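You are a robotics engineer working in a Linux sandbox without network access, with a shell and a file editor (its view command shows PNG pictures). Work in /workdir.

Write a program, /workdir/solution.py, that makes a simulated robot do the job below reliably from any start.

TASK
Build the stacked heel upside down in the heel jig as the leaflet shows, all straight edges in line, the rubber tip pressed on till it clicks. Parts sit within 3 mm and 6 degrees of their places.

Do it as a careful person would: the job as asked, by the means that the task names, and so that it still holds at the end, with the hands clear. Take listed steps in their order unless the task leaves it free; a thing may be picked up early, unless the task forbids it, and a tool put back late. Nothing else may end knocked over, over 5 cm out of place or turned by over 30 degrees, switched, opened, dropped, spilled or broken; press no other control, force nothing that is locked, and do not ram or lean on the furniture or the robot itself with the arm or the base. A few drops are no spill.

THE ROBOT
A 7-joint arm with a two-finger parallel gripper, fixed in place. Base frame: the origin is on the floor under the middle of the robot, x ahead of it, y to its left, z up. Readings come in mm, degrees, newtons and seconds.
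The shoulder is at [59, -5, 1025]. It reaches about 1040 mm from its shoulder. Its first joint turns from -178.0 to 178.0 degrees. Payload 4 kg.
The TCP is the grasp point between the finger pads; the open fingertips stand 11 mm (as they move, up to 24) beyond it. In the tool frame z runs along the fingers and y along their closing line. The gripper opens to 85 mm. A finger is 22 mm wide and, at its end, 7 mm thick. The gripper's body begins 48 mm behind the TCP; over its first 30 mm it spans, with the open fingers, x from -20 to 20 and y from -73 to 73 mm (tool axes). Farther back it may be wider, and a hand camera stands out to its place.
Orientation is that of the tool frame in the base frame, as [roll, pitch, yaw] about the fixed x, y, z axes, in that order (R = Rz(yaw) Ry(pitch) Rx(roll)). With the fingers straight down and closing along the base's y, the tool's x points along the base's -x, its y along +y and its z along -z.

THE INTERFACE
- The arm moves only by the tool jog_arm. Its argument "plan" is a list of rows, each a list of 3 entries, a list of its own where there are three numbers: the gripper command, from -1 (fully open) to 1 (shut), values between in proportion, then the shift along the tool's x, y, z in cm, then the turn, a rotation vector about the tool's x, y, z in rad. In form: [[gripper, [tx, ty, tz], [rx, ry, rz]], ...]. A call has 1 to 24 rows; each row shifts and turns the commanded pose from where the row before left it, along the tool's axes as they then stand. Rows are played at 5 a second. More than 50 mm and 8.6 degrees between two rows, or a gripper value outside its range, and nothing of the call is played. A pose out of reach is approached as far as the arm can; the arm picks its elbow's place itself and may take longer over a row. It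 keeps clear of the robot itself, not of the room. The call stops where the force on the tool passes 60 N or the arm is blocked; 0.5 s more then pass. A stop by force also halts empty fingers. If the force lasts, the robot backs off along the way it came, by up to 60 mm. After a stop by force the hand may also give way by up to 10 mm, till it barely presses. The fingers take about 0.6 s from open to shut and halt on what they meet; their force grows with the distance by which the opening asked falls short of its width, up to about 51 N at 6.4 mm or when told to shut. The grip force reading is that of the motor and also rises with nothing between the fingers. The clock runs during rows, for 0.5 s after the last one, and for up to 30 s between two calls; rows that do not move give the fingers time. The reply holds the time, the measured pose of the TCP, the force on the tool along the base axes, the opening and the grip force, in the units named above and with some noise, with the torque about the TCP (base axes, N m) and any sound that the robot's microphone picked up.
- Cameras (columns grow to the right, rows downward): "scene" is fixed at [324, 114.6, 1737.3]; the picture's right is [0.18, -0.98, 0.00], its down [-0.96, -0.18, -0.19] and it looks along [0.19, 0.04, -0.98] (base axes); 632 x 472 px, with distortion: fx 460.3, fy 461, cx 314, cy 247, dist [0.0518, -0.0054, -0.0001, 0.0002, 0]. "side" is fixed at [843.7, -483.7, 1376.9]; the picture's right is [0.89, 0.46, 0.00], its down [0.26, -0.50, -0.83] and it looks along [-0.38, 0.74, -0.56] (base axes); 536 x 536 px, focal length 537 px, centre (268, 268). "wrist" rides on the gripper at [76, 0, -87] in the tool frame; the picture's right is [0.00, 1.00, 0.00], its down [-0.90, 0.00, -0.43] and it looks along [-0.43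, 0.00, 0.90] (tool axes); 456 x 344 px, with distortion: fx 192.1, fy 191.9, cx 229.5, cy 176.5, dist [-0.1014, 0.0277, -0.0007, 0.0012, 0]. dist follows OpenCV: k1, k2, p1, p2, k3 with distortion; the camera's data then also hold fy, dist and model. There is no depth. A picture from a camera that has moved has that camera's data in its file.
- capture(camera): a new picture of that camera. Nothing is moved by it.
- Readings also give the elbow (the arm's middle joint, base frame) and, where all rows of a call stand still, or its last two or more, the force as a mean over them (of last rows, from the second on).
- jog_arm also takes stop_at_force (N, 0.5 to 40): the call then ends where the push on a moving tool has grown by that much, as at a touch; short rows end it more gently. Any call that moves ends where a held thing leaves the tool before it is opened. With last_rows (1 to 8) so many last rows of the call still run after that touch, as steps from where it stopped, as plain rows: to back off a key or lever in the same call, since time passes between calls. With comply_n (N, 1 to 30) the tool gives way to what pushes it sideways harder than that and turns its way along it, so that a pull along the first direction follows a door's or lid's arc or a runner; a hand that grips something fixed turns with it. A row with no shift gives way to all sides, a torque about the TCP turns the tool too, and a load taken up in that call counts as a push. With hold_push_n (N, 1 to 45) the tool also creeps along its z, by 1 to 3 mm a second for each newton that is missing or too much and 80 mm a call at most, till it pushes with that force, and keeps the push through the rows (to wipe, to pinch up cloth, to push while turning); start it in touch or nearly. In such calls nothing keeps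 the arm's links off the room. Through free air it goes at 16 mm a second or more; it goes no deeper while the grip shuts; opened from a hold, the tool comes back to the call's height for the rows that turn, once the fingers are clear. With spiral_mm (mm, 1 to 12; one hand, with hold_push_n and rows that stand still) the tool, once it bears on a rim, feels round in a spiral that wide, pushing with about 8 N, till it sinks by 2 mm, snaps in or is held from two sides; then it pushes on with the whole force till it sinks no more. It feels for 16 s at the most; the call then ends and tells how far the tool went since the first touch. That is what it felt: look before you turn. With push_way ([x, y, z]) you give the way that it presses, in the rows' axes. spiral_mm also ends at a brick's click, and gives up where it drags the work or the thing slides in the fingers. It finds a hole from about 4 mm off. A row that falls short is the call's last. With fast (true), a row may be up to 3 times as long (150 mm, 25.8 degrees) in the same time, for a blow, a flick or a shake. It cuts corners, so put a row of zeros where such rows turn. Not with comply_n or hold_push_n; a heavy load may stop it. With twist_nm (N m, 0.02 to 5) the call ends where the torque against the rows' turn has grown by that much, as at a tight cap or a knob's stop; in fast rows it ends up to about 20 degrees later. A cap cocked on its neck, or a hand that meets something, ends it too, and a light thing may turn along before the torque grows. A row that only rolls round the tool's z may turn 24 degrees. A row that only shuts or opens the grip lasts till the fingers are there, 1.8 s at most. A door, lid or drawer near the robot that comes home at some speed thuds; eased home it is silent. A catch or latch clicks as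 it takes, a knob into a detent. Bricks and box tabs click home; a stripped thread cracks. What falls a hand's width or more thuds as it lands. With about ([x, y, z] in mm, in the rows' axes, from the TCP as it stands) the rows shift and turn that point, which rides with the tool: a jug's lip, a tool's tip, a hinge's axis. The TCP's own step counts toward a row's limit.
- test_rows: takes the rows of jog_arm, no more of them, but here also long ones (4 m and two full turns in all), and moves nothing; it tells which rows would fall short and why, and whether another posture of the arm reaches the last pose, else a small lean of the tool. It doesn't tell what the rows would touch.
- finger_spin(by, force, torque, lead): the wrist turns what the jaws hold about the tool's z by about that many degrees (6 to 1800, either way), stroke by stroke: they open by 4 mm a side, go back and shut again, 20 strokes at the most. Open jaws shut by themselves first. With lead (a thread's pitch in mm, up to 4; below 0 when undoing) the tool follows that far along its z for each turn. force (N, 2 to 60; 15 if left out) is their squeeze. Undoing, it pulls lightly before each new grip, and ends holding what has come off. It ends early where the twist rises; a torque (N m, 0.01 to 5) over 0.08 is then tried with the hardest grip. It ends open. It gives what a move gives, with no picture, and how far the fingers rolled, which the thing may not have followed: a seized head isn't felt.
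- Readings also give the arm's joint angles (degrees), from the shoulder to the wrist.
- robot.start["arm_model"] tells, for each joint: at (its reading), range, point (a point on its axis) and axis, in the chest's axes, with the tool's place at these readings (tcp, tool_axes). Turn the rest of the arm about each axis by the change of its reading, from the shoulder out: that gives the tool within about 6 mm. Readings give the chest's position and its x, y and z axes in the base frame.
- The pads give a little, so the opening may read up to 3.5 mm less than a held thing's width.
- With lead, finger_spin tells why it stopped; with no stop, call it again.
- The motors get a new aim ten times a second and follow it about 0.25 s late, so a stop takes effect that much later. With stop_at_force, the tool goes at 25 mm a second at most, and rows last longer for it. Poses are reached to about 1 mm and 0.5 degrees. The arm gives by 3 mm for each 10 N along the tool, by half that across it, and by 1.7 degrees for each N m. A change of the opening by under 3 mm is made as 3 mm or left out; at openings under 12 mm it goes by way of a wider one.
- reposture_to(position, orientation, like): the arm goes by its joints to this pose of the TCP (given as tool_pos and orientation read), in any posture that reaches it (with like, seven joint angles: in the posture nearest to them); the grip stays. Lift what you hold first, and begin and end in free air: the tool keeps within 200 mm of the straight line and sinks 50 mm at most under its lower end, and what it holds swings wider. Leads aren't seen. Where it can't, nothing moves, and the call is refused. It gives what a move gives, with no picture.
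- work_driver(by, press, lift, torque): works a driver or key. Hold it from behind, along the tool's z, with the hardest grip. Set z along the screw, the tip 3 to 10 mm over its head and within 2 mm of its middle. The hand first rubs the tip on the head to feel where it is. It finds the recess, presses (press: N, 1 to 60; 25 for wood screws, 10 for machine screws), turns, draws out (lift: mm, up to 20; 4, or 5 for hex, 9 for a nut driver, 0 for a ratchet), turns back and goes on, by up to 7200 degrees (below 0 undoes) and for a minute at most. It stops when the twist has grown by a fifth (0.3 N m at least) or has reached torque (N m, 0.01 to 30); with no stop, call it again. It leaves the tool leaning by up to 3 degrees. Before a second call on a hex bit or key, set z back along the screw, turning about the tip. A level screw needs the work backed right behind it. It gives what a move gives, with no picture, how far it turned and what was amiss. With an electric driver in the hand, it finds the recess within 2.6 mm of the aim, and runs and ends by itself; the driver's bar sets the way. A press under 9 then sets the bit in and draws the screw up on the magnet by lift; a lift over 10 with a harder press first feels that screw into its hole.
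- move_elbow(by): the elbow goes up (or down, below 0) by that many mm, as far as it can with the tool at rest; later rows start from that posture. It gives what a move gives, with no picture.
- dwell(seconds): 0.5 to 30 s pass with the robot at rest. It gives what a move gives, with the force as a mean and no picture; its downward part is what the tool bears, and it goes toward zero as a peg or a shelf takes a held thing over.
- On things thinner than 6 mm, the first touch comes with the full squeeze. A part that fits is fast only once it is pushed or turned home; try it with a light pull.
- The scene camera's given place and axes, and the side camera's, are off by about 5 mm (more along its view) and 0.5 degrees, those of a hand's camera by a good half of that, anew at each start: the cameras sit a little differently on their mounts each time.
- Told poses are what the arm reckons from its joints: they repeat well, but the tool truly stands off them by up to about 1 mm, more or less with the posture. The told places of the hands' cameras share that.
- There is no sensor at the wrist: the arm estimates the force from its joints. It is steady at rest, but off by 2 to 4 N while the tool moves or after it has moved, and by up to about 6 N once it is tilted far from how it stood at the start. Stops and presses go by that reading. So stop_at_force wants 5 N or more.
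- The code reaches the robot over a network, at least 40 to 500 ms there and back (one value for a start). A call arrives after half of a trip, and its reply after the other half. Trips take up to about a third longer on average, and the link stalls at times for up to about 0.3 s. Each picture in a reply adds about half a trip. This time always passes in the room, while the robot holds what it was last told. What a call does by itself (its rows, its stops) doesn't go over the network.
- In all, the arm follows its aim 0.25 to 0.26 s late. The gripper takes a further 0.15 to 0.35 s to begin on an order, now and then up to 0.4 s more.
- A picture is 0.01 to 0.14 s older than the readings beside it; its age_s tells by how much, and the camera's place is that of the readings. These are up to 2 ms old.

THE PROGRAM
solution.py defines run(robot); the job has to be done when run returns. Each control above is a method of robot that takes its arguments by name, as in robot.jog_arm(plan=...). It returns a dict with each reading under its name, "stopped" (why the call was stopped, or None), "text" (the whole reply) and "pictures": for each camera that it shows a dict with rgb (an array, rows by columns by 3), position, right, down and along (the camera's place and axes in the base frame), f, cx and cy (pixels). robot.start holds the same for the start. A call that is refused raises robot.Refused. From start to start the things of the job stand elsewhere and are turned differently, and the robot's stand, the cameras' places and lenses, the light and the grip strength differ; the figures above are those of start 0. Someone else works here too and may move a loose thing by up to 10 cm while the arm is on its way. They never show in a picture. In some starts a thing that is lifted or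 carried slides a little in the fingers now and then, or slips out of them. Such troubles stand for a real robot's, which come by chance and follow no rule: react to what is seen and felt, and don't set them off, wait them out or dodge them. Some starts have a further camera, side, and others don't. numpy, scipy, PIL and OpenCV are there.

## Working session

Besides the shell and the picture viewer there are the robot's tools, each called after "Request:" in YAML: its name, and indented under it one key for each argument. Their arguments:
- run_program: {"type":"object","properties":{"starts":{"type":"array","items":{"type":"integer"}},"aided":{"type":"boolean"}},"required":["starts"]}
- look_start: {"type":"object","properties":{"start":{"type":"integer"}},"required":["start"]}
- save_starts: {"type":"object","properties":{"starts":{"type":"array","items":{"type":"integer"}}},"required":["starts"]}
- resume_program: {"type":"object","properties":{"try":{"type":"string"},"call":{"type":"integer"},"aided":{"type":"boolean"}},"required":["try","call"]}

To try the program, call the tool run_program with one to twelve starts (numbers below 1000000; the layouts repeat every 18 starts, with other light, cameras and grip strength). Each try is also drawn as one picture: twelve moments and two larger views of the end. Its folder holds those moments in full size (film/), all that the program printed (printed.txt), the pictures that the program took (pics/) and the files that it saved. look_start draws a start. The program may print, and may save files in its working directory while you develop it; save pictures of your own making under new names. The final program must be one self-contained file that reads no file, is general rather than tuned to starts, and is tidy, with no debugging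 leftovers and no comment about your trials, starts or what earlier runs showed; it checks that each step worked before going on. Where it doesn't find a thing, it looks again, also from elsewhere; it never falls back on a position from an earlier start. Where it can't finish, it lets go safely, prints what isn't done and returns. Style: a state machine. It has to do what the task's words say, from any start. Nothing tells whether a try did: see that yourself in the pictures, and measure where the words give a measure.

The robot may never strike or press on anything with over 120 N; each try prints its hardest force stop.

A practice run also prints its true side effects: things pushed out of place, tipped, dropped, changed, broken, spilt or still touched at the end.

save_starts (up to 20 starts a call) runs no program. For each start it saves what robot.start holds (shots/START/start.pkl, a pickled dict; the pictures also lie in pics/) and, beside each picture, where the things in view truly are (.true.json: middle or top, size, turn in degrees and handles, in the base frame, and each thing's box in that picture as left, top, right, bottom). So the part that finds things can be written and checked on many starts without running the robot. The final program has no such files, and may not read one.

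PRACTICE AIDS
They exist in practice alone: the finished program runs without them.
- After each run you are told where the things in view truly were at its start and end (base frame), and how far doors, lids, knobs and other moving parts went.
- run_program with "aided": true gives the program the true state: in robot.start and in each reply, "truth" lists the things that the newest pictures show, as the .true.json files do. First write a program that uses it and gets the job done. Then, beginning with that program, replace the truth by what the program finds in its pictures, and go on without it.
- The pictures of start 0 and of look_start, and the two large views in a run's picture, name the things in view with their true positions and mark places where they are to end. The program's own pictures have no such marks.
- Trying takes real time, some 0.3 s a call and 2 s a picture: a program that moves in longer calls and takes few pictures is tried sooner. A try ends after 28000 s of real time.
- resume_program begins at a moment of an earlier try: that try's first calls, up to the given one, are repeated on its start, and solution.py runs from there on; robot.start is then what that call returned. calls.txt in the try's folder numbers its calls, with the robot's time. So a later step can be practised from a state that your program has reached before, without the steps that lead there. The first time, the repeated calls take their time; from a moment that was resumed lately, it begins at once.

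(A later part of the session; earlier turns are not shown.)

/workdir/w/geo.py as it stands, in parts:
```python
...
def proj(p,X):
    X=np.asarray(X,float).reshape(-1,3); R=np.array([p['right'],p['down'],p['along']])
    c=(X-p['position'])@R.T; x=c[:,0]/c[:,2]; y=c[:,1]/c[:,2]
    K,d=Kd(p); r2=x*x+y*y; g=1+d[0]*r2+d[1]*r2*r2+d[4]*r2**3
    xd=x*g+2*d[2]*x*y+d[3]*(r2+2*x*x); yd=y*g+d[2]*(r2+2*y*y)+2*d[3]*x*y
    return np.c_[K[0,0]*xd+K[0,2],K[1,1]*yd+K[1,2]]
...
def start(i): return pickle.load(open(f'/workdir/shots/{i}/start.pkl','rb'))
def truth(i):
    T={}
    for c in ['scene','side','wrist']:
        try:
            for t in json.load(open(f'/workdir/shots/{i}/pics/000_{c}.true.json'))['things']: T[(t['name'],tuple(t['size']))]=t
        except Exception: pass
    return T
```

View /workdir/w/a.png

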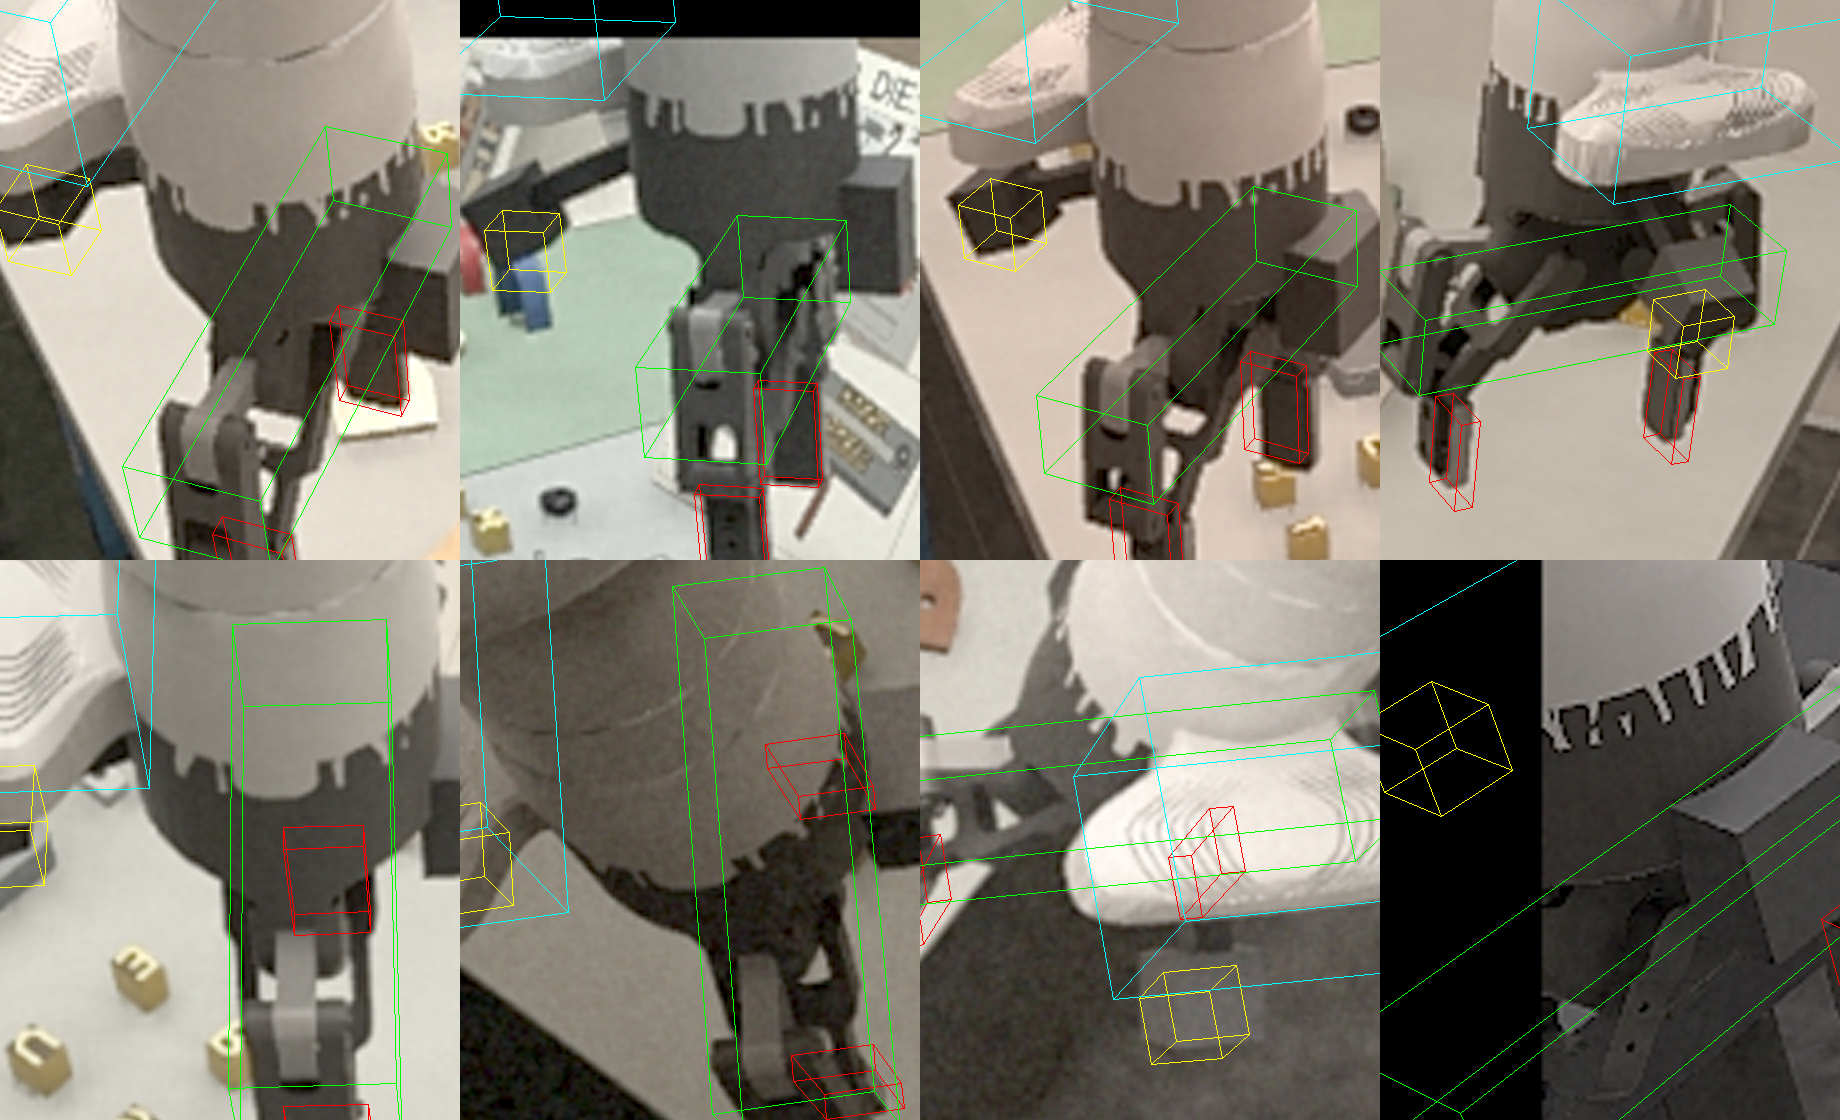

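View /workdir/w/b.png

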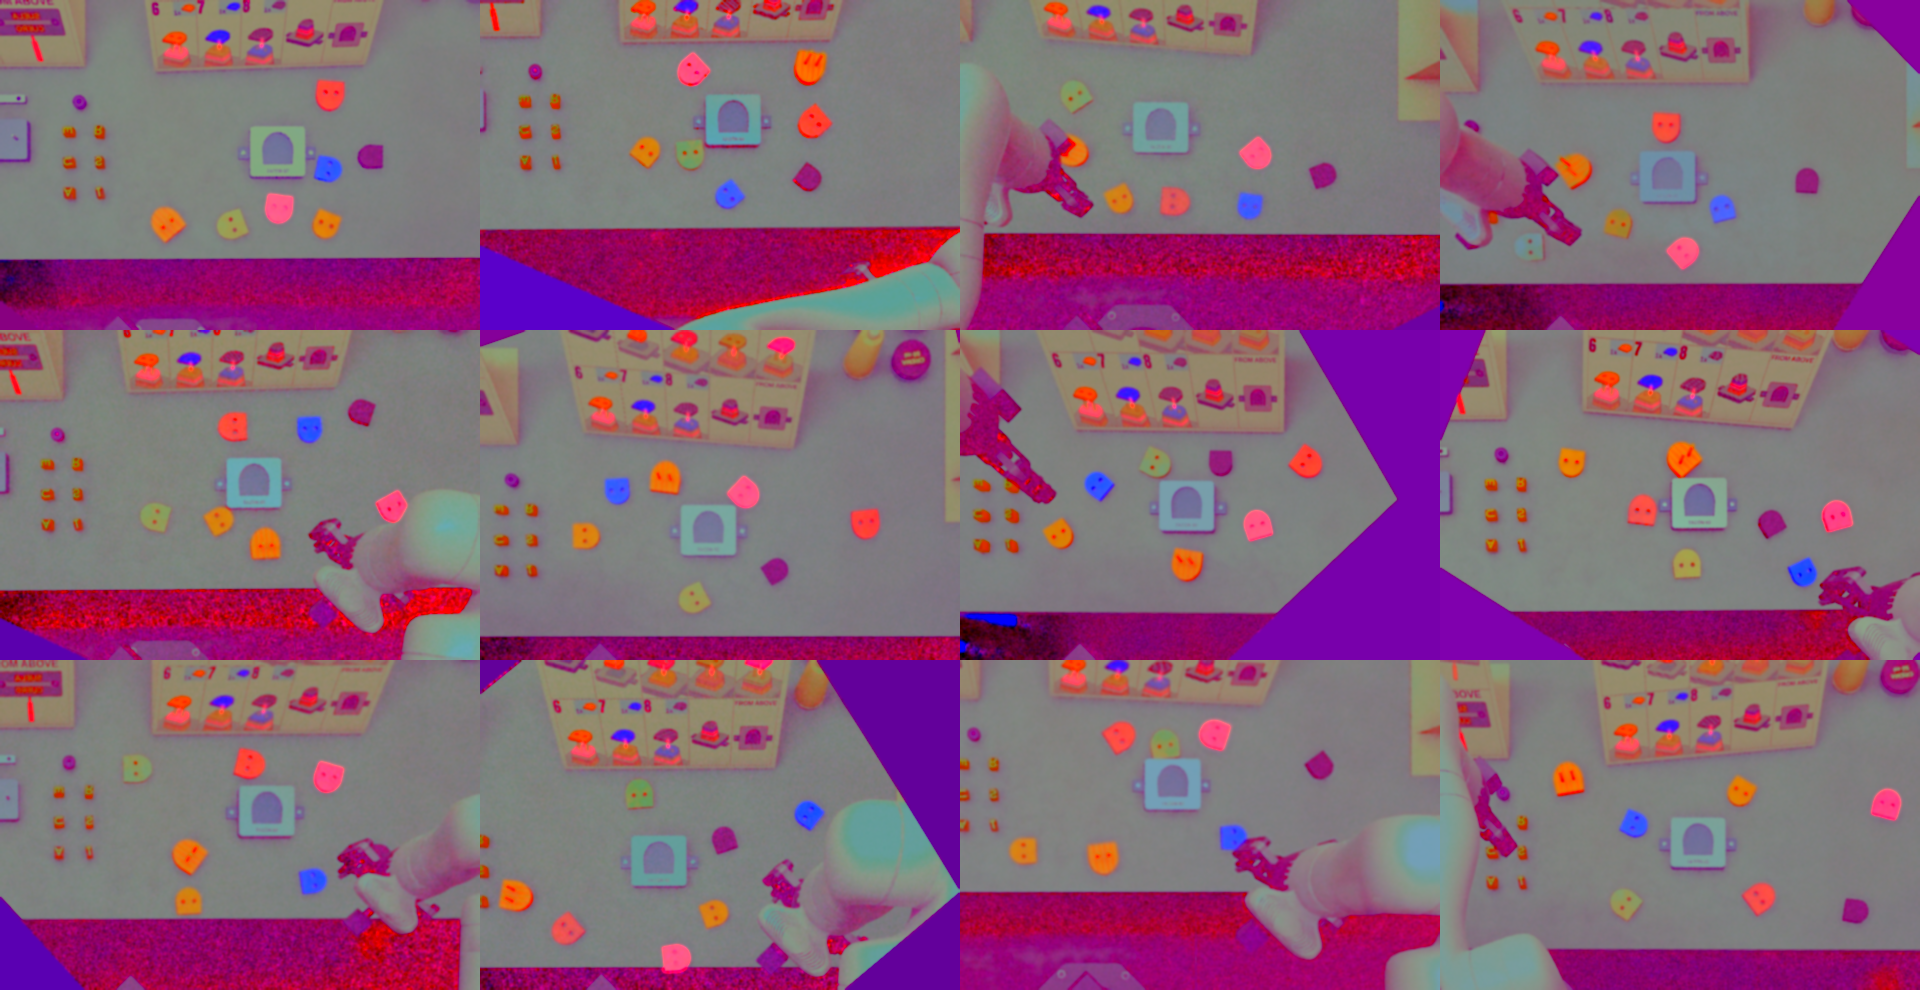

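Request:
save_starts:
  starts: [18,19,20,21,22,23,24,25,26,27,28,29,30,31,32,33,34,35,36,37]

```text
shots/18: start.pkl, pics/000_scene.true.json, pics/000_wrist.true.json, pics/000_side.true.json
shots/19: start.pkl, pics/000_scene.true.json, pics/000_wrist.true.json, pics/000_side.true.json
shots/20: start.pkl, pics/000_scene.true.json, pics/000_wrist.true.json, pics/000_side.true.json
shots/21: start.pkl, pics/000_scene.true.json, pics/000_wrist.true.json, pics/000_side.true.json
shots/22: start.pkl, pics/000_scene.true.json, pics/000_wrist.true.json, pics/000_side.true.json
shots/23: start.pkl, pics/000_scene.true.json, pics/000_wrist.true.json, pics/000_side.true.json
shots/24: start.pkl, pics/000_scene.true.json, pics/000_wrist.true.json, pics/000_side.true.json
shots/25: start.pkl, pics/000_scene.true.json, pics/000_wrist.true.json, pics/000_side.true.json
shots/26: start.pkl, pics/000_scene.true.json, pics/000_wrist.true.json, pics/000_side.true.json
shots/27: start.pkl, pics/000_scene.true.json, pics/000_wrist.true.json, pics/000_side.true.json
shots/28: start.pkl, pics/000_scene.true.json, pics/000_wrist.true.json, pics/000_side.true.json
shots/29: start.pkl, pics/000_scene.true.json, pics/000_wrist.true.json, pics/000_side.true.json
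shots/30: start.pkl, pics/000_scene.true.json, pics/000_wrist.true.json, pics/000_side.true.json
shots/31: start.pkl, pics/000_scene.true.json, pics/000_wrist.true.json, pics/000_side.true.json
shots/32: start.pkl, pics/000_scene.true.json, pics/000_wrist.true.json, pics/000_side.true.json
shots/33: start.pkl, pics/000_scene.true.json, pics/000_wrist.true.json, pics/000_side.true.json
shots/34: start.pkl, pics/000_scene.true.json, pics/000_wrist.true.json, pics/000_side.true.json
shots/35: start.pkl, pics/000_scene.true.json, pics/000_wrist.true.json, pics/000_side.true.json
shots/36: start.pkl, pics/000_scene.true.json, pics/000_wrist.true.json, pics/000_side.true.json
shots/37: start.pkl, pics/000_scene.true.json, pics/000_wrist.true.json, pics/000_side.true.json
```

Request:
save_starts:
  starts: [38,39,40,41,42,43,44,45,46,47,48,49,50,51,52,53,54,55,56,57]

```text
shots/38: start.pkl, pics/000_scene.true.json, pics/000_wrist.true.json, pics/000_side.true.json
shots/39: start.pkl, pics/000_scene.true.json, pics/000_wrist.true.json, pics/000_side.true.json
shots/40: start.pkl, pics/000_scene.true.json, pics/000_wrist.true.json, pics/000_side.true.json
shots/41: start.pkl, pics/000_scene.true.json, pics/000_wrist.true.json, pics/000_side.true.json
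shots/42: start.pkl, pics/000_scene.true.json, pics/000_wrist.true.json, pics/000_side.true.json
shots/43: start.pkl, pics/000_scene.true.json, pics/000_wrist.true.json, pics/000_side.true.json
shots/44: start.pkl, pics/000_scene.true.json, pics/000_wrist.true.json, pics/000_side.true.json
shots/45: start.pkl, pics/000_scene.true.json, pics/000_wrist.true.json, pics/000_side.true.json
shots/46: start.pkl, pics/000_scene.true.json, pics/000_wrist.true.json, pics/000_side.true.json
shots/47: start.pkl, pics/000_scene.true.json, pics/000_wrist.true.json, pics/000_side.true.json
shots/48: start.pkl, pics/000_scene.true.json, pics/000_wrist.true.json, pics/000_side.true.json
shots/49: start.pkl, pics/000_scene.true.json, pics/000_wrist.true.json, pics/000_side.true.json
shots/50: start.pkl, pics/000_scene.true.json, pics/000_wrist.true.json, pics/000_side.true.json
shots/51: start.pkl, pics/000_scene.true.json, pics/000_wrist.true.json, pics/000_side.true.json
shots/52: start.pkl, pics/000_scene.true.json, pics/000_wrist.true.json, pics/000_side.true.json
shots/53: start.pkl, pics/000_scene.true.json, pics/000_wrist.true.json, pics/000_side.true.json
shots/54: start.pkl, pics/000_scene.true.json, pics/000_wrist.true.json, pics/000_side.true.json
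shots/55: start.pkl, pics/000_scene.true.json, pics/000_wrist.true.json, pics/000_side.true.json
shots/56: start.pkl, pics/000_scene.true.json, pics/000_wrist.true.json, pics/000_side.true.json
shots/57: start.pkl, pics/000_scene.true.json, pics/000_wrist.true.json, pics/000_side.true.json
```

```bash
cd /workdir; mkdir -p src; cat > src/a_geometry.py <<'E'
"""Builds the stacked heel upside down in its jig: seat, five lifts, rubber tip.

Lengths are in mm and angles in degrees. A pose is a 4 x 4 matrix in the base frame. The frame of
a part has its origin on its underside, midway between its holes, with y toward the round end.
"""
import itertools
from dataclasses import dataclass

import cv2
import numpy as np
from scipy import ndimage
from scipy.optimize import least_squares
from scipy.spatial.transform import Rotation

# ------------------------------------------------------------------ the things of the job

BENCH_HEIGHT = 740.0                # first guess only: the fingers feel for the true height
PIN_LINE, PIN_X, PIN_RADIUS, PIN_TOP, HOLE_RADIUS = 24.0, 11.0, 3.1, 58.0, 4.0
PLATE_TOP, POCKET_FLOOR, POCKET_PLAY = 17.0, 12.0, 1.5
PLATE_HALF, EAR_END, EAR_HALF, EAR_TOP = (54.3, 49.1), 74.0, 12.0, 8.0


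@dataclass(frozen=True)
class Part:
    name: str
    width: float
    height: float
    colour: tuple                   # log(R/G), log(B/G), log(brightness), relative to the bench
    spread: tuple

    @property
    def length(self):
        return self.width + 2

    @property
    def middle(self):
        return np.array([0.0, self.length / 2 - PIN_LINE, 0.0])


SEAT = Part("heel seat", 58, 14, (0.33, -0.38, -0.20), (0.10, 0.14, 0.22))
TIP = Part("rubber tip", 46, 10, (0.02, 0.00, -1.10), (0.10, 0.12, 0.40))
LEAFLET_ORDER = (
    SEAT,
    Part("brown lift", 56, 8, (0.33, -0.17, -0.50), (0.10, 0.10, 0.22)),
    Part("cream lift", 54, 8, (0.08, -0.13, 0.18), (0.05, 0.08, 0.16)),
    Part("red lift", 52, 8, (0.95, 0.00, -0.45), (0.30, 0.12, 0.28)),
    Part("tan lift", 50, 8, (0.25, -0.33, 0.03), (0.08, 0.12, 0.18)),
    Part("blue lift", 48, 8, (-0.22, 0.35, -0.45), (0.12, 0.14, 0.28)),
    TIP,
)

# ------------------------------------------------------------------ poses


def make_pose(position, angles=(0, 0, 0)):
    pose = np.eye(4)
    pose[:3, :3] = Rotation.from_euler("xyz", angles, degrees=True).as_matrix()
    pose[:3, 3] = position
    return pose


def twist(six):
    """The small motion given by a shift and a rotation vector."""
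    pose = np.eye(4)
    pose[:3, :3] = cv2.Rodrigues(np.radians(np.asarray(six[3:], float)))[0]
    pose[:3, 3] = six[:3]
    return pose


def untwist(pose):
    return np.r_[pose[:3, 3], Rotation.from_matrix(pose[:3, :3]).as_rotvec(degrees=True)]


def shifted(pose, by):
    pose = pose.copy()
    pose[:3, 3] += by
    return pose


def raised(pose, by):
    return shifted(pose, (0, 0, by))


def apply(pose, points):
    return np.asarray(points, float) @ pose[:3, :3].T + pose[:3, 3]


def inv(pose):
    return np.linalg.inv(pose)


def yaw_of(pose):
    return np.degrees(np.arctan2(pose[1, 0], pose[0, 0]))


def tilt_of(pose):
    return np.degrees(np.arccos(min(1.0, abs(pose[2, 2]))))


def wrap(angle):
    return (angle + 180) % 360 - 180


def heading(yaw):
    return np.array([np.cos(np.radians(yaw)), np.sin(np.radians(yaw)), 0.0])


def gap(a, b):
    """The level distance between two poses."""
    return np.hypot(*(a[:2, 3] - b[:2, 3]))


def at_height(points, z):
    return np.c_[points, np.broadcast_to(z, len(points))]


# ------------------------------------------------------------------ shapes and their visible edges


def heel_polygon(width, grown=0.0):
    half, length = width / 2, width + 2
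    waist = 0.45 * length
    arc = np.linspace(0, np.pi, 41)
    corner = 0.94 * half + grown
    back = np.c_[(half + grown) * np.cos(arc), waist + (length - waist + grown) * np.sin(arc)]
    return np.r_[[[-corner, -grown], [corner, -grown]], back] - [0, PIN_LINE]


def box_polygon(half_x, half_y):
    return np.array([[-1, -1], [1, -1], [1, 1], [-1, 1]]) * [half_x, half_y]


def along_polygon(polygon, spacing, corner_gap=1.5):
    """Evenly spaced points of an anticlockwise polygon, away from corners, with outward normals."""
    steps = np.roll(polygon, -1, 0) - polygon
    lengths = np.linalg.norm(steps, axis=1)
    ways = steps / lengths[:, None]
    begins = np.r_[0, np.cumsum(lengths)]
    run = np.arange(spacing / 2, begins[-1], spacing)
    side = np.searchsorted(begins, run, "right") - 1
    points = polygon[side] + ways[side] * (run - begins[side])[:, None]
    corners = polygon[(ways * np.roll(ways, 1, 0)).sum(1) < 0.7]
    keep = np.linalg.norm(points[:, None] - corners, axis=2).min(1, initial=np.inf) > corner_gap
    return points[keep], (ways[side][:, ::-1] * [1, -1])[keep]


def pin_circles(radius, count=12):
    angle = np.arange(count) * 2 * np.pi / count
    normals = np.tile(np.c_[np.cos(angle), np.sin(angle)], (2, 1))
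    return np.repeat([[-PIN_X, 0], [PIN_X, 0]], count, 0) + radius * normals, normals


def level_edge(points, normals, z, weight):
    """Rows of [point, tangent, weight], the form in which every shape gives its edges."""
    tangents = at_height(normals[:, ::-1] * [-1, 1], 0)
    return np.c_[at_height(points, z), tangents, np.broadcast_to(weight, len(points))]


def pin_edges(eye, lowest):
    """The rims and the flanks of the seat's pins, from the height `lowest` up."""
    rows = [level_edge(*pin_circles(PIN_RADIUS), PIN_TOP - 0.3, 1.0)]
    for x in (-PIN_X, PIN_X):
        sight = np.array([x, 0]) - eye[:2]
        if np.hypot(*sight) > 0.2 * (eye[2] - PIN_TOP):
            across = sight[::-1] * [-1, 1] / np.hypot(*sight) * PIN_RADIUS
            for z, side in itertools.product(np.arange(PIN_TOP - 3, lowest + 3, -6), (-1, 1)):
                rows.append([[x + side * across[0], side * across[1], z, 0, 0, 1, 1.0]])
    return np.vstack(rows)


class PartShape:
    def __init__(self, part, threaded=False):
        self.part, self.threaded = part, threaded
        self.middle = part.middle
        self.points, self.normals = along_polygon(heel_polygon(part.width), 2.0)

    def edges(self, eye, focal):
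        """The edges seen from `eye`. A wall that shows as a sliver gives a doubtful edge."""
        part, points, normals = self.part, self.points, self.normals
        sight = eye - at_height(points, part.height)
        wall = focal * part.height * (sight[:, :2] * normals).sum(1) / (sight ** 2).sum(1)
        sliver = (wall > 0.5) & (wall < 3.5) & (part is not TIP)
        level = np.where(wall > 0, 0.0, part.height)
        rows = [level_edge(points, normals, level, np.where(sliver, 0.3, 1.0))]
        if part is SEAT:
            rows.append(pin_edges(eye, part.height) * [1, 1, 1, 1, 1, 1, 0.5])
        elif part is not TIP and not self.threaded:
            rows.append(level_edge(*pin_circles(HOLE_RADIUS), part.height, 0.7))
        return np.vstack(rows)


class PinShape:
    middle = np.zeros(3)

    def __init__(self, covered):
        self.covered = covered

    def edges(self, eye, focal):
        return pin_edges(eye, self.covered)


class JigShape:
    middle = np.zeros(3)

    def __init__(self):
        self.pocket = along_polygon(heel_polygon(SEAT.width, POCKET_PLAY), 3.0)
        self.plate = along_polygon(box_polygon(*PLATE_HALF), 5.0, corner_gap=10.0)

    def edges(self, eye, focal):
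        """The rims that hide what lies behind them count most."""
        rows = []
        for (points, normals), outward in ((self.pocket, -1), (self.plate, 1)):
            facing = outward * ((eye[:2] - points) * normals).sum(1) > 0
            rows.append(level_edge(points, normals, PLATE_TOP, np.where(facing, 0.6, 1.0)))
        return np.vstack(rows)


def finger_reach(opening):
    """How far the fingertips stand beyond the TCP: they swing on links as the gripper shuts."""
    return np.sqrt(57.5 ** 2 - (opening / 2 - 5.5) ** 2) - 33.0


E
cat > src/b_vision.py <<'E'
# ------------------------------------------------------------------ pictures


class View:
    """A picture and its camera. `mount` corrects the told place of the camera. For the hand's
    camera, `tool` and `opening` tell where the gripper is in the way."""

    def __init__(self, picture, mount=None, tool=None, opening=None):
        self.told = np.eye(4)
        self.told[:3] = np.array([picture[key] for key in ("right", "down", "along", "position")]).T
        self.pose = self.told if mount is None else self.told @ mount
        self.focal = np.array([picture["f"], picture.get("fy", picture["f"])], float)
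        self.centre = np.array([picture["cx"], picture["cy"]], float)
        self.lens = np.asarray(picture.get("dist", np.zeros(5)), float)
        self.tool, self.opening = tool, opening
        self.image = cv2.GaussianBlur(np.asarray(picture["rgb"], np.float32), (0, 0), 0.6)
        self.tensor = structure_tensor(self.image)

    @property
    def eye(self):
        return self.pose[:3, 3]

    def project(self, points, pose=None):
        pose = self.pose if pose is None else pose
        seen = (points - pose[:3, 3]) @ pose[:3, :3]
        depth = np.maximum(seen[..., 2], 1e-3)
        x, y = np.clip(seen[..., 0] / depth, -2, 2), np.clip(seen[..., 1] / depth, -2, 2)
        k1, k2, p1, p2, k3 = self.lens
        r2 = x * x + y * y
        gain = 1 + r2 * (k1 + r2 * (k2 + r2 * k3))
        bent = (x * gain + 2 * p1 * x * y + p2 * (r2 + 2 * x * x),
                y * gain + p1 * (r2 + 2 * y * y) + 2 * p2 * x * y)
        return np.stack(bent, -1) * self.focal + self.centre

    def shows(self, points):
        pixels = self.project(points)
        size = self.image.shape[1::-1]
        shown = ((pixels > 3) & (pixels < np.subtract(size, 4))).all(-1)
        if self.tool is not None:
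            to_tool = inv(self.tool)
            eye, ends = apply(to_tool, self.eye), apply(to_tool, points)
            for face in (-12.0, 0.0, 12.0):
                share = (eye[0] - face) / np.maximum(eye[0] - ends[..., 0], 1e-6)
                crossing = eye + share[..., None] * (ends - eye)
                beside = np.abs(crossing[..., 1]) > self.opening / 2 - 1.5
                fingers = beside & (crossing[..., 2] < finger_reach(self.opening) + 2)
                shown &= (share > 1.1) | ~(fingers | (crossing[..., 2] < -35))
        return shown

    def colours(self, points):
        return sample(self.image, self.project(points))

    def normals(self, points, tangents):
        way = self.project(points + 0.1 * tangents) - self.project(points)
        return way[:, ::-1] * [1, -1] / (np.linalg.norm(way, axis=1, keepdims=True) + 1e-9)

    def edges_of(self, shape, pose):
        """The points, their normals in the picture and their weights, of the edges in sight."""
        rows = shape.edges(apply(inv(pose), self.eye), self.focal[0])
        rows = rows[self.shows(apply(pose, rows[:, :3]))]
        normals = self.normals(apply(pose, rows[:, :3]), rows[:, 3:6] @ pose[:3, :3].T)
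        return rows[:, :3], normals, rows[:, 6]


def structure_tensor(image):
    gx, gy = (cv2.Sobel(image, cv2.CV_32F, dx, 1 - dx, scale=1 / 8) for dx in (1, 0))
    tensor = np.dstack([(gx * gx).sum(2), (gx * gy).sum(2), (gy * gy).sum(2)])
    return cv2.GaussianBlur(tensor, (0, 0), 0.7)


def sample(image, pixels, how=cv2.INTER_CUBIC):
    grid = pixels.astype(np.float32).reshape(len(pixels), -1, 2)
    values = cv2.remap(image, grid, None, how, borderMode=cv2.BORDER_REPLICATE)
    return values.reshape(*pixels.shape[:-1], -1)


class Grid:
    """A level square of cells; rows run along the base's y and columns along its x."""

    def __init__(self, centre, half, cell):
        self.corner, self.cell = np.asarray(centre[:2], float) - half, cell
        run = np.arange(0, 2 * half + cell / 2, cell)
        self.xy = np.stack(np.meshgrid(run, run), -1) + self.corner

    def points(self, z):
        return np.dstack([self.xy, np.full(self.xy.shape[:2], z)])

    def cells(self, points):
        return (points[..., :2] - self.corner) / self.cell

    def fill(self, image, pose, polygon, value):
        corners = np.round(self.cells(apply(pose, at_height(polygon, 0))) * 16).astype(np.int32)
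        cv2.fillPoly(image, [corners], value, shift=4)


# ------------------------------------------------------------------ colours


def log_colour(rgb):
    red, green, blue = np.moveaxis(np.log(np.maximum(rgb, 0) + 4), -1, 0)
    return np.stack([red - green, blue - green, (red + green + blue) / 3], -1)


def bench_colour(colours):
    """The commonest light colour among these log colours."""
    light = colours[colours[:, 2] > np.percentile(colours[:, 2], 90) - 0.7]
    light = light[::1 + len(light) // 4000]
    trials = light[::1 + len(light) // 150]
    alike = (np.abs(light - trials[:, None]) < [0.025, 0.025, 0.2]).all(2)
    return np.median(light[alike[alike.sum(1).argmax()]], 0)


def colour_distance(part, colours):
    return np.linalg.norm((colours - part.colour) / part.spread, axis=-1)


def top_colour(view, part, pose):
    x, y = np.meshgrid(np.linspace(-0.38, 0.38, 9), np.linspace(0.12, 0.72, 9))
    spots = np.c_[x.ravel() * part.width, y.ravel() * part.length - PIN_LINE]
    return np.median(log_colour(view.colours(apply(pose, at_height(spots, part.height)))), 0)


# ------------------------------------------------------------------ fitting shapes to edges

FLAT = (20, 20, 0, 0, 0, 20)        # how far a pose may give in a fit: x, y, z and the turns


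@dataclass
class Fit:
    pose: np.ndarray
    support: float                  # the share of the shape's edges that the picture confirms


def edge_score(tensor, normals):
    """Near 1 on a clear edge with that normal, near 0 or less elsewhere."""
    nx, ny = normals[..., 0], normals[..., 1]
    across = tensor[..., 0] * nx * nx + 2 * tensor[..., 1] * nx * ny + tensor[..., 2] * ny * ny
    total = tensor[..., 0] + tensor[..., 2]
    return np.maximum(2 * across - total, 0) ** 2 / (total + 1e-6) / (total + 8 * np.sqrt(total) + 8)


def search(view, shape, pose, reach, turns):
    """The best of the poses shifted by up to `reach` in their own plane and turned by `turns`."""
    step = 1.2 * np.linalg.norm(view.eye - pose[:3, 3]) / view.focal[0]
    run = np.arange(-np.ceil(reach / step), np.ceil(reach / step) + 1) * step
    shifts = np.array([(x, y, 0) for x in run for y in run]) @ pose[:3, :3].T
    best = (-np.inf, pose)
    for turn in turns:
        trial = pose @ twist([*shape.middle, 0, 0, turn]) @ twist([*-shape.middle, 0, 0, 0])
        points, normals, weights = (each[::2] for each in view.edges_of(shape, trial))
        if len(points) >= 8:
            pixels = view.project(apply(trial, points) + shifts[:, None])
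            scores = edge_score(sample(view.tensor, pixels, cv2.INTER_LINEAR), normals) @ weights
            score = scores.max() / (weights.sum() + 3)
            if score > best[0]:
                best = (score, shifted(trial, shifts[scores.argmax()]))
    return best[1]


def find_edges(view, pixels, normals, gate):
    """For each pixel, the edge within `gate` along its normal, and whether there is one."""
    run = np.arange(-gate - 1.25, gate + 1.3, 0.25)
    line = pixels[:, None] + run[:, None] * normals[:, None]
    side = normals[:, None, ::-1] * [1, -1]
    profile = sum(sample(view.image, line + k * side) for k in (-0.9, 0, 0.9)) / 3
    slope = np.linalg.norm(profile[:, 8:] - profile[:, :-8], axis=2)
    before, here, after, run = slope[:, :-2], slope[:, 1:-1], slope[:, 2:], run[5:-5]
    peaks = (here >= before) & (here > after) & (here > 9)
    merit = peaks * np.sqrt(here) * np.exp(-0.5 * (run / gate) ** 2)
    best = np.arange(len(pixels)), merit.argmax(1)
    bend = np.minimum(before - 2 * here + after, -1e-6)
    offset = run[best[1]] + 0.25 * np.clip(0.5 * (before - after) / bend, -1, 1)[best]
    return pixels + offset[:, None] * normals, merit[best] > 0


def match_edges(view, shape, pose, gate):
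    points, normals, weights = view.edges_of(shape, pose)
    if len(points) == 0:
        return points, np.zeros((0, 2)), normals, weights, np.zeros(0, bool)
    edges, found = find_edges(view, view.project(apply(pose, points)), normals, gate)
    return points, edges, normals, weights, found


def refine(view, shape, pose, give=FLAT, prior=None, gates=(3.0, 2.0, 1.5, 1.5)):
    """Fits the shape to the picture's edges; `give` weighs its departure from `prior`."""
    prior = pose if prior is None else prior
    free = np.flatnonzero(give)
    stiffness = 1 / np.asarray(give, float)[free]
    six = untwist(inv(prior) @ pose) * (np.asarray(give) > 0)
    nudges = 0.02 * np.eye(6)[free]
    for gate in gates:
        points, edges, normals, weights, found = match_edges(view, shape, prior @ twist(six), gate)
        if found.sum() < 8:
            return Fit(pose, 0.0)

        def misses(values):
            return ((view.project(apply(prior @ twist(values), points)) - edges) * normals).sum(1)

        for _ in range(4):
            miss = misses(six)
            slopes = np.array([(misses(six + nudge) - miss) / 0.02 for nudge in nudges])
            trust = found * weights / (1 + (miss / (0.3 * gate)) ** 2)
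            matrix = (slopes * trust) @ slopes.T + np.diag(stiffness ** 2)
            six[free] -= np.linalg.solve(matrix, slopes @ (trust * miss) + stiffness ** 2 * six[free])
    confirmed = found & (np.abs(misses(six)) < 0.8)
    return Fit(prior @ twist(six), weights @ confirmed / (weights.sum() + 3))


# ------------------------------------------------------------------ finding things


def find_jig(view, grid, bench):
    """Looks for the jig's outline anywhere on the grid."""
    shape, points = JigShape(), grid.points(bench + PLATE_TOP)
    tensor = structure_tensor(view.colours(points)) * view.shows(points)[..., None]
    total = tensor[..., 0] + tensor[..., 2]
    field = np.dstack([tensor[..., 0] - tensor[..., 2], 2 * tensor[..., 1]])
    field = cv2.GaussianBlur(field / (total + 8 * np.sqrt(total) + 8)[..., None], (0, 0), 0.7)
    rows = shape.edges(np.array([0, 0, 1000.0]), 1.0)
    half = int(80 / grid.cell)
    trials = []
    for yaw in range(0, 360, 5):
        turn = make_pose((0, 0, 0), (0, 0, yaw))
        column, row = np.round(apply(turn, rows[:, :3])[:, :2] / grid.cell).astype(int).T + half
        tx, ty = apply(turn, rows[:, 3:6])[:, :2].T
        kernel = np.zeros((2 * half + 1, 2 * half + 1, 2), np.float32)
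        np.add.at(kernel, (row, column), np.c_[ty * ty - tx * tx, -2 * tx * ty])
        score = sum(cv2.filter2D(field[..., k], -1, kernel[..., k]) for k in (0, 1))
        trials.append((score.max(), yaw, grid.xy.reshape(-1, 2)[score.argmax()]))
    fits = []
    for _, yaw, xy in sorted(trials, key=lambda trial: -trial[0])[:8]:
        pose = search(view, shape, make_pose([*xy, bench], (0, 0, yaw)), 5, (-3, 0, 3))
        fits.append(refine(view, shape, pose))
    best = max(fits, key=lambda fit: fit.support)
    return best if best.support > 0.6 else None


def find_part(view, part, grid, allowed, level, white):
    """Looks for a part that lies flat at the height `level`: by its colour, then by its outline."""
    points, shape = grid.points(level + part.height), PartShape(part)
    likeness = np.exp(-0.5 * (colour_distance(part, log_colour(view.colours(points)) - white) / 2) ** 2)
    likeness = (likeness * (allowed & view.shows(points))).astype(np.float32)
    size = part.width / grid.cell
    blobs = (ndimage.gaussian_filter(likeness, 0.25 * size)
             - ndimage.gaussian_filter(likeness, 0.7 * size))
    peaks = np.argwhere((blobs == ndimage.maximum_filter(blobs, int(0.7 * size))) & (blobs > 0.06))
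    best, best_merit = None, -np.inf
    for peak in sorted(map(tuple, peaks), key=lambda cell: -blobs[cell])[:5]:
        pose = make_pose([*grid.xy[peak], level]) @ twist([*-part.middle, 0, 0, 0])
        fit = refine(view, shape, search(view, shape, pose, 9, range(0, 360, 6)))
        distance = colour_distance(part, top_colour(view, part, fit.pose) - white)
        merit = fit.support - 0.06 * distance
        if fit.support > 0.55 and distance < 4 and merit > best_merit:
            best, best_merit = fit, merit
    return best


E
cat > w/t1.py <<'E'
import sys,time; sys.path.insert(0,'w')
import geo
exec(open('src/a_geometry.py').read()+open('src/b_vision.py').read())
import collections,pickle
stats=collections.defaultdict(list); out={}
for i in range(int(sys.argv[1]),int(sys.argv[2])):
    s=geo.start(i); T={t['size'][0]:t for t in geo.truth(i).values() if 'heel' in t['name']}
    v=View(s['pictures']['scene']); t0=time.time()
    j=find_jig(v,Grid((450,0),750,3),740); t1=time.time()
    if j is None: print(i,'NO JIG'); continue
    g=Grid(j.pose[:3,3],450,2.5); P=g.points(740); near=(np.linalg.norm(g.xy-j.pose[:2,3],axis=2)<250)&v.shows(P)
    white=bench_colour(log_colour(v.colours(P))[near]); line=[]
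    for p in LEAFLET_ORDER:
        t=T[p.width]; tp=make_pose([*t['centre'][:2],740],(0,0,t['yaw']))@twist([*-p.middle,0,0,0])
        f=refine(v,PartShape(p),search(v,PartShape(p),tp,20,(0,)))
        c=top_colour(v,p,f.pose)-white
        if f.support>.6: stats[p.name].append(c)
        d=find_part(v,p,g,True,740,white)
        ok=d is not None and gap(d.pose,tp)<25 and abs(wrap(yaw_of(d.pose)-t['yaw']))<8
        line.append(f"{p.name[:3]} {f.support:.2f}/{colour_distance(p,c):.1f}"+('' if ok else ' MISS' if d is None else f' WRONG({gap(d.pose,tp):.0f},{wrap(yaw_of(d.pose)-t["yaw"]):.0f},{d.support:.2f})'))
    print(i,j.pose[:2,3].round(),round(yaw_of(j.pose),1),f'{j.support:.2f} {t1-t0:.1f}s {time.time()-t1:.1f}s',' | '.join(line),flush=True)
pickle.dump(dict(stats),open(f'w/col{sys.argv[1]}.pkl','wb'))
E
export OMP_NUM_THREADS=1 OPENBLAS_NUM_THREADS=1; python3 w/t1.py 0 29 > w/o1 & python3 w/t1.py 29 58 > w/o2; wait; cat w/o1 w/o2; python3 -c "
import pickle,numpy as np
a,b=[pickle.load(open(f'w/col{k}.pkl','rb')) for k in (0,29)]
for k in a:
    c=np.array(a[k]+b[k]); print(k,len(c),c.mean(0).round(2),c.std(0).round(2),c.min(0).round(2),c.max(0).round(2))"
```

```text
0 [608. 225.] -44.8 0.97 1.8s 1.6s hee 0.91/1.8 | bro 0.90/0.7 | cre 0.97/0.8 | red 0.96/1.2 | tan 0.87/1.2 | blu 0.94/0.7 | rub 0.96/0.2
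1 [616. 304.] -44.6 0.97 1.7s 1.6s hee 0.87/0.8 | bro 0.91/0.7 | cre 0.87/1.7 WRONG(451,-111,0.59) | red 0.89/0.7 | tan 0.93/1.2 | blu 0.96/0.9 | rub 0.96/0.4
2 [536. 366.] -45.3 0.97 1.7s 1.7s hee 0.50/1.8 WRONG(220,18,0.80) | bro 0.96/1.6 | cre 0.96/1.6 WRONG(377,49,0.60) | red 0.96/1.2 | tan 0.80/1.5 | blu 0.94/1.0 | rub 0.96/0.2
3 [505. 256.] -44.9 0.97 1.7s 1.6s hee 0.83/1.7 | bro 0.92/0.9 | cre 0.91/2.8 WRONG(178,-108,0.57) | red 0.97/1.5 | tan 0.83/2.4 | blu 0.97/1.4 | rub 0.96/0.4
4 [573. 257.] -44.6 0.97 1.7s 1.6s hee 0.81/1.5 | bro 0.92/0.8 | cre 0.81/1.2 | red 0.76/0.7 | tan 0.75/1.3 | blu 0.89/0.5 | rub 0.96/0.3
5 [472. 225.] -45.0 0.97 1.6s 1.5s hee 0.86/1.4 | bro 0.93/0.9 | cre 0.97/0.7 | red 0.93/1.0 | tan 0.91/1.2 | blu 0.91/0.8 | rub 0.96/0.2
6 [504. 258.] -45.3 0.97 1.6s 1.7s hee 0.85/1.6 | bro 0.95/0.6 | cre 0.91/1.5 | red 0.97/1.1 | tan 0.90/1.1 | blu 0.92/0.5 | rub 0.88/0.4
7 [550. 221.] -44.7 0.97 1.7s 1.7s hee 0.90/0.9 | bro 0.96/1.2 | cre 0.83/0.6 | red 0.90/0.7 | tan 0.94/0.8 | blu 0.95/0.4 | rub 0.96/0.3
8 [591. 243.] -45.0 0.97 1.6s 1.5s hee 0.95/1.6 | bro 0.92/0.7 | cre 0.90/1.5 MISS | red 0.92/0.7 | tan 0.86/1.4 | blu 0.90/0.6 | rub 0.29/0.3 WRONG(128,47,0.56)
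9 [401. 293.] -44.9 0.97 1.6s 1.6s hee 0.93/1.5 | bro 0.94/1.5 | cre 0.96/2.0 MISS | red 0.97/1.3 | tan 0.83/1.3 | blu 0.93/0.4 | rub 0.96/0.3
10 [554. 357.] -44.7 0.97 1.6s 1.4s hee 0.74/1.7 | bro 0.88/1.0 WRONG(233,-115,0.97) | cre 0.92/1.3 | red 0.93/0.8 | tan 0.88/1.4 | blu 0.84/0.6 | rub 0.96/0.3
11 [536. 208.] -45.1 0.97 1.7s 1.5s hee 0.88/1.1 | bro 0.92/1.1 | cre 0.83/0.9 | red 0.89/0.7 | tan 0.92/1.0 | blu 0.92/0.7 | rub 0.96/0.2
12 [513. 258.] -44.9 0.97 1.7s 1.5s hee 0.85/1.0 | bro 0.90/0.7 | cre 0.85/1.7 WRONG(370,-40,0.56) | red 0.88/1.1 | tan 0.89/1.6 | blu 0.93/0.5 | rub 0.96/0.2
13 [645. 251.] -44.7 0.97 1.6s 1.7s hee 0.86/0.9 | bro 0.86/1.3 | cre 0.93/0.6 | red 0.95/0.7 | tan 0.88/0.9 | blu 0.81/1.1 | rub 0.96/0.4
14 [514. 264.] -45.0 0.97 1.6s 1.4s hee 0.88/1.4 | bro 0.92/1.5 | cre 0.86/1.3 WRONG(224,-152,0.60) | red 0.92/1.1 | tan 0.90/1.4 | blu 0.91/0.6 | rub 0.96/0.3
15 [577. 255.] -45.0 0.97 1.6s 1.4s hee 0.88/1.7 | bro 0.92/0.8 | cre 0.88/0.5 | red 0.94/1.0 | tan 0.89/1.1 | blu 0.93/1.2 | rub 0.96/0.3
16 [478. 283.] -44.8 0.97 1.5s 1.4s hee 0.88/1.2 | bro 0.87/1.5 | cre 0.92/1.6 MISS | red 0.97/1.5 | tan 0.96/1.4 | blu 0.91/1.1 | rub 0.96/0.3
17 [551. 364.] -45.0 0.97 1.6s 1.5s hee 0.81/1.7 | bro 0.91/1.3 | cre 0.97/2.3 WRONG(579,20,0.60) | red 0.90/0.7 | tan 0.85/1.4 | blu 0.90/0.4 | rub 0.96/0.3
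18 [625. 224.] -45.4 0.97 1.6s 1.5s hee 0.51/3.3 WRONG(321,117,0.68) | bro 0.93/0.8 | cre 0.78/0.8 | red 0.97/1.4 | tan 0.87/1.3 | blu 0.94/1.0 | rub 0.96/0.3
19 [607. 296.] -44.6 0.97 1.6s 1.6s hee 0.93/0.9 | bro 0.93/0.7 | cre 0.89/0.9 | red 0.92/0.6 | tan 0.69/1.1 | blu 0.91/1.2 | rub 0.96/0.3
20 [538. 361.] -45.3 0.97 1.5s 1.6s hee 0.87/1.6 | bro 0.90/1.6 | cre 0.96/0.8 | red 0.93/0.9 | tan 0.79/1.4 | blu 0.90/0.9 | rub 0.96/0.2
21 [509. 257.] -45.5 0.97 1.6s 1.5s hee 0.83/1.4 | bro 0.92/0.7 | cre 0.97/0.7 | red 0.94/1.1 | tan 0.87/1.2 | blu 0.89/0.7 | rub 0.96/0.3
22 [569. 249.] -44.7 0.97 1.6s 1.5s hee 0.90/1.3 | bro 0.96/1.6 | cre 0.89/0.7 | red 0.97/0.8 | tan 0.83/1.3 | blu 0.94/1.0 | rub 0.96/0.2
23 [474. 216.] -44.6 0.97 1.6s 1.6s hee 0.85/1.8 | bro 0.87/1.1 | cre 0.97/0.7 | red 0.97/1.5 | tan 0.81/1.3 | blu 0.91/0.9 | rub 0.96/0.2
24 [504. 255.] -45.1 0.97 1.6s 1.5s hee 0.81/1.4 | bro 0.95/0.9 | cre 0.89/0.7 | red 0.68/1.1 WRONG(156,-143,0.77) | tan 0.77/1.2 | blu 0.95/0.9 | rub 0.96/0.3
25 [549. 221.] -44.5 0.97 1.6s 1.6s hee 0.87/1.3 | bro 0.91/1.5 | cre 0.97/0.7 | red 0.94/0.8 | tan 0.94/1.0 | blu 0.94/0.5 | rub 0.96/0.2
26 [580. 249.] -45.3 0.97 1.6s 1.5s hee 0.93/1.6 | bro 0.93/1.1 WRONG(220,155,0.96) | cre 0.88/3.0 MISS | red 0.93/1.2 | tan 0.78/1.8 | blu 0.95/1.4 | rub 0.96/0.4
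27 [413. 293.] -44.5 0.97 1.6s 1.5s hee 0.76/1.7 | bro 0.97/1.6 | cre 0.90/2.1 MISS | red 0.95/1.3 | tan 0.85/1.7 | blu 0.91/0.4 | rub 0.96/0.3
28 [548. 364.] -44.9 0.97 1.6s 1.6s hee 0.90/1.6 | bro 0.92/1.0 | cre 0.94/0.9 | red 0.90/1.0 | tan 0.85/1.2 | blu 0.82/1.2 | rub 0.96/0.2
29 [539. 218.] -44.2 0.85 1.8s 1.7s hee 0.80/1.5 | bro 0.96/1.6 | cre 0.53/1.6 MISS | red 0.97/0.8 | tan 0.96/1.3 | blu 0.95/1.1 | rub 0.96/0.3
30 [498. 247.] -44.6 0.97 1.8s 1.5s hee 0.76/1.8 | bro 0.89/1.8 WRONG(96,-129,0.92) | cre 0.84/1.3 WRONG(504,66,0.56) | red 0.91/1.5 | tan 0.82/1.4 | blu 0.90/0.4 | rub 0.96/0.2
31 [655. 244.] -45.4 0.97 1.7s 1.8s hee 0.77/1.5 | bro 0.89/1.6 | cre 0.93/0.6 | red 0.96/0.9 | tan 0.89/1.1 | blu 0.96/1.1 | rub 0.96/0.3
32 [512. 248.] -45.4 0.97 1.7s 1.6s hee 0.45/3.8 WRONG(338,-180,0.73) | bro 0.93/1.8 | cre 0.86/2.0 WRONG(400,-57,0.55) | red 0.97/1.3 | tan 0.88/1.6 | blu 0.96/1.1 | rub 0.96/0.2
33 [582. 257.] -44.6 0.97 1.7s 1.7s hee 0.85/1.5 | bro 0.92/0.7 | cre 0.90/0.9 | red 0.46/2.9 WRONG(238,121,0.77) | tan 0.96/1.2 | blu 0.94/0.8 | rub 0.59/0.2 WRONG(363,146,0.68)
34 [484. 293.] -44.4 0.95 1.6s 1.5s hee 0.91/1.3 | bro 0.90/1.1 | cre 0.89/0.7 | red 0.97/1.2 | tan 0.81/1.1 | blu 0.81/1.0 | rub 0.96/0.5
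35 [549. 357.] -45.1 0.97 1.6s 1.6s hee 0.86/1.3 | bro 0.97/1.4 | cre 0.92/0.7 | red 0.96/0.8 | tan 0.82/1.0 | blu 0.94/0.9 | rub 0.96/0.3
36 [608. 210.] -45.3 0.97 1.7s 1.5s hee 0.86/1.8 | bro 0.95/0.8 | cre 0.95/1.3 | red 0.96/1.0 | tan 0.91/1.0 | blu 0.91/0.5 | rub 0.96/0.2
37 [618. 291.] -45.2 0.97 1.6s 1.6s hee 0.90/0.9 | bro 0.94/0.7 | cre 0.83/0.8 | red 0.96/0.8 | tan 0.83/1.3 | blu 0.95/0.7 | rub 0.96/0.3
38 [540. 363.] -45.2 0.97 1.7s 1.6s hee 0.88/1.6 | bro 0.96/1.5 | cre 0.97/0.7 | red 0.93/0.9 | tan 0.77/1.3 | blu 0.87/0.8 | rub 0.96/0.3
39 [514. 256.] -45.2 0.97 1.7s 1.5s hee 0.88/1.7 | bro 0.91/1.1 | cre 0.88/0.5 | red 0.97/1.3 | tan 0.79/1.5 | blu 0.85/1.0 | rub 0.96/0.3
40 [580. 249.] -45.1 0.97 1.7s 1.5s hee 0.86/1.2 | bro 0.92/0.7 | cre 0.94/1.0 MISS | red 0.91/0.8 | tan 0.87/1.1 | blu 0.89/0.4 | rub 0.96/0.3
41 [481. 236.] -44.9 0.97 1.7s 1.5s hee 0.85/1.4 | bro 0.92/0.9 | cre 0.90/0.5 | red 0.90/1.0 | tan 0.94/1.2 | blu 0.77/0.7 | rub 0.96/0.3
42 [512. 251.] -45.5 0.97 1.6s 1.5s hee 0.74/1.8 | bro 0.91/0.7 | cre 0.82/0.8 | red 0.93/1.1 | tan 0.69/1.3 | blu 0.90/0.8 | rub 0.96/0.3
43 [556. 212.] -45.0 0.95 1.6s 1.5s hee 0.89/2.1 | bro 0.90/1.4 | cre 0.88/2.7 MISS | red 0.93/1.5 | tan 0.95/2.7 | blu 0.91/1.2 | rub 0.96/0.4
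44 [580. 252.] -44.6 0.97 1.6s 1.5s hee 0.80/1.8 WRONG(216,-157,0.93) | bro 0.92/1.9 | cre 0.93/2.9 MISS | red 0.96/1.4 | tan 0.75/1.5 | blu 0.90/0.8 | rub 0.96/0.3
45 [409. 288.] -45.3 0.97 1.6s 1.4s hee 0.87/2.1 | bro 0.93/1.8 | cre 0.91/1.9 MISS | red 0.95/1.0 | tan 0.96/1.6 | blu 0.88/0.7 | rub 0.96/0.3
46 [550. 358.] -45.3 0.97 1.7s 1.4s hee 0.81/1.7 | bro 0.92/0.8 | cre 0.89/0.7 | red 0.93/0.7 | tan 0.83/1.5 | blu 0.92/0.4 | rub 0.96/0.2
47 [561. 222.] -45.0 0.97 1.7s 1.3s hee 0.85/1.8 | bro 0.95/1.1 | cre 0.97/1.4 | red 0.93/0.8 | tan 0.91/1.5 | blu 0.94/1.4 | rub 0.96/0.1
48 [516. 257.] -44.7 0.97 1.6s 1.4s hee 0.92/1.3 | bro 0.91/1.0 | cre 0.94/1.4 WRONG(527,34,0.59) | red 0.89/1.1 | tan 0.82/1.3 | blu 0.93/0.6 | rub 0.96/0.2
49 [652. 253.] -45.0 0.97 1.6s 1.7s hee 0.88/1.6 | bro 0.72/1.5 WRONG(258,17,0.88) | cre 0.83/2.2 MISS | red 0.85/0.8 | tan 0.94/1.6 | blu 0.73/1.3 | rub 0.96/0.4
50 [504. 256.] -44.9 0.97 1.7s 1.5s hee 0.91/1.4 | bro 0.93/1.1 | cre 0.87/1.3 | red 0.94/1.4 | tan 0.89/1.4 | blu 0.89/0.5 | rub 0.96/0.2
51 [590. 253.] -44.9 0.97 1.6s 1.6s hee 0.88/1.6 | bro 0.91/0.7 | cre 0.79/1.0 | red 0.91/0.8 | tan 0.94/1.2 | blu 0.96/0.9 | rub 0.96/0.3
52 [472. 293.] -45.0 0.97 1.6s 1.5s hee 0.93/1.3 | bro 0.92/1.2 | cre 0.85/1.5 WRONG(336,-93,0.56) | red 0.97/1.4 | tan 0.93/1.3 | blu 0.91/0.8 | rub 0.96/0.3
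53 [541. 352.] -44.9 0.97 1.6s 1.5s hee 0.90/1.4 | bro 0.88/0.8 | cre 0.83/0.9 | red 0.97/1.2 | tan 0.85/1.2 | blu 0.94/1.2 | rub 0.96/0.3
54 [629. 215.] -44.7 0.97 1.5s 1.5s hee 0.88/1.4 | bro 0.94/1.1 | cre 0.84/2.2 WRONG(500,-19,0.57) | red 0.96/1.5 | tan 0.83/1.6 | blu 0.85/1.3 | rub 0.96/0.3
55 [614. 292.] -44.5 0.97 1.6s 1.5s hee 0.81/1.1 | bro 0.95/1.0 | cre 0.97/2.4 MISS | red 0.92/1.0 | tan 0.90/1.5 | blu 0.90/1.1 | rub 0.96/0.2
56 [540. 361.] -45.2 0.97 1.6s 1.5s hee 0.83/1.8 | bro 0.89/1.0 | cre 0.80/2.1 WRONG(553,44,0.61) | red 0.92/0.6 | tan 0.86/1.5 | blu 0.73/0.4 | rub 0.96/0.4
57 [516. 269.] -45.0 0.97 1.6s 1.5s hee 0.92/1.7 | bro 0.94/1.0 | cre 0.88/0.8 | red 0.97/1.3 | tan 0.81/1.4 | blu 0.95/0.9 | rub 0.96/0.2
heel seat 55 [ 0.22 -0.24 -0.17] [0.02 0.03 0.05] [ 0.16 -0.34 -0.33] [ 0.27 -0.19 -0.05]
brown lift 58 [ 0.25 -0.12 -0.54] [0.04 0.03 0.1 ] [ 0.18 -0.21 -0.83] [ 0.35 -0.07 -0.36]
cream lift 57 [ 0.04 -0.07  0.22] [0.03 0.04 0.05] [-0.03 -0.11  0.04] [0.08 0.05 0.29]
red lift 57 [ 0.67  0.01 -0.47] [0.1  0.01 0.1 ] [ 0.51 -0.01 -0.67] [ 0.89  0.02 -0.28]
tan lift 58 [ 0.18 -0.23 -0.04] [0.02 0.02 0.05] [ 0.05 -0.28 -0.22] [ 0.2  -0.18  0.02]
blue lift 58 [-0.14  0.31 -0.41] [0.03 0.04 0.08] [-0.23  0.23 -0.7 ] [-0.09  0.39 -0.3 ]
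rubber tip 56 [ 0.04 -0.01 -1.05] [0.   0.01 0.05] [ 0.03 -0.03 -1.23] [ 0.05  0.01 -0.95]
```

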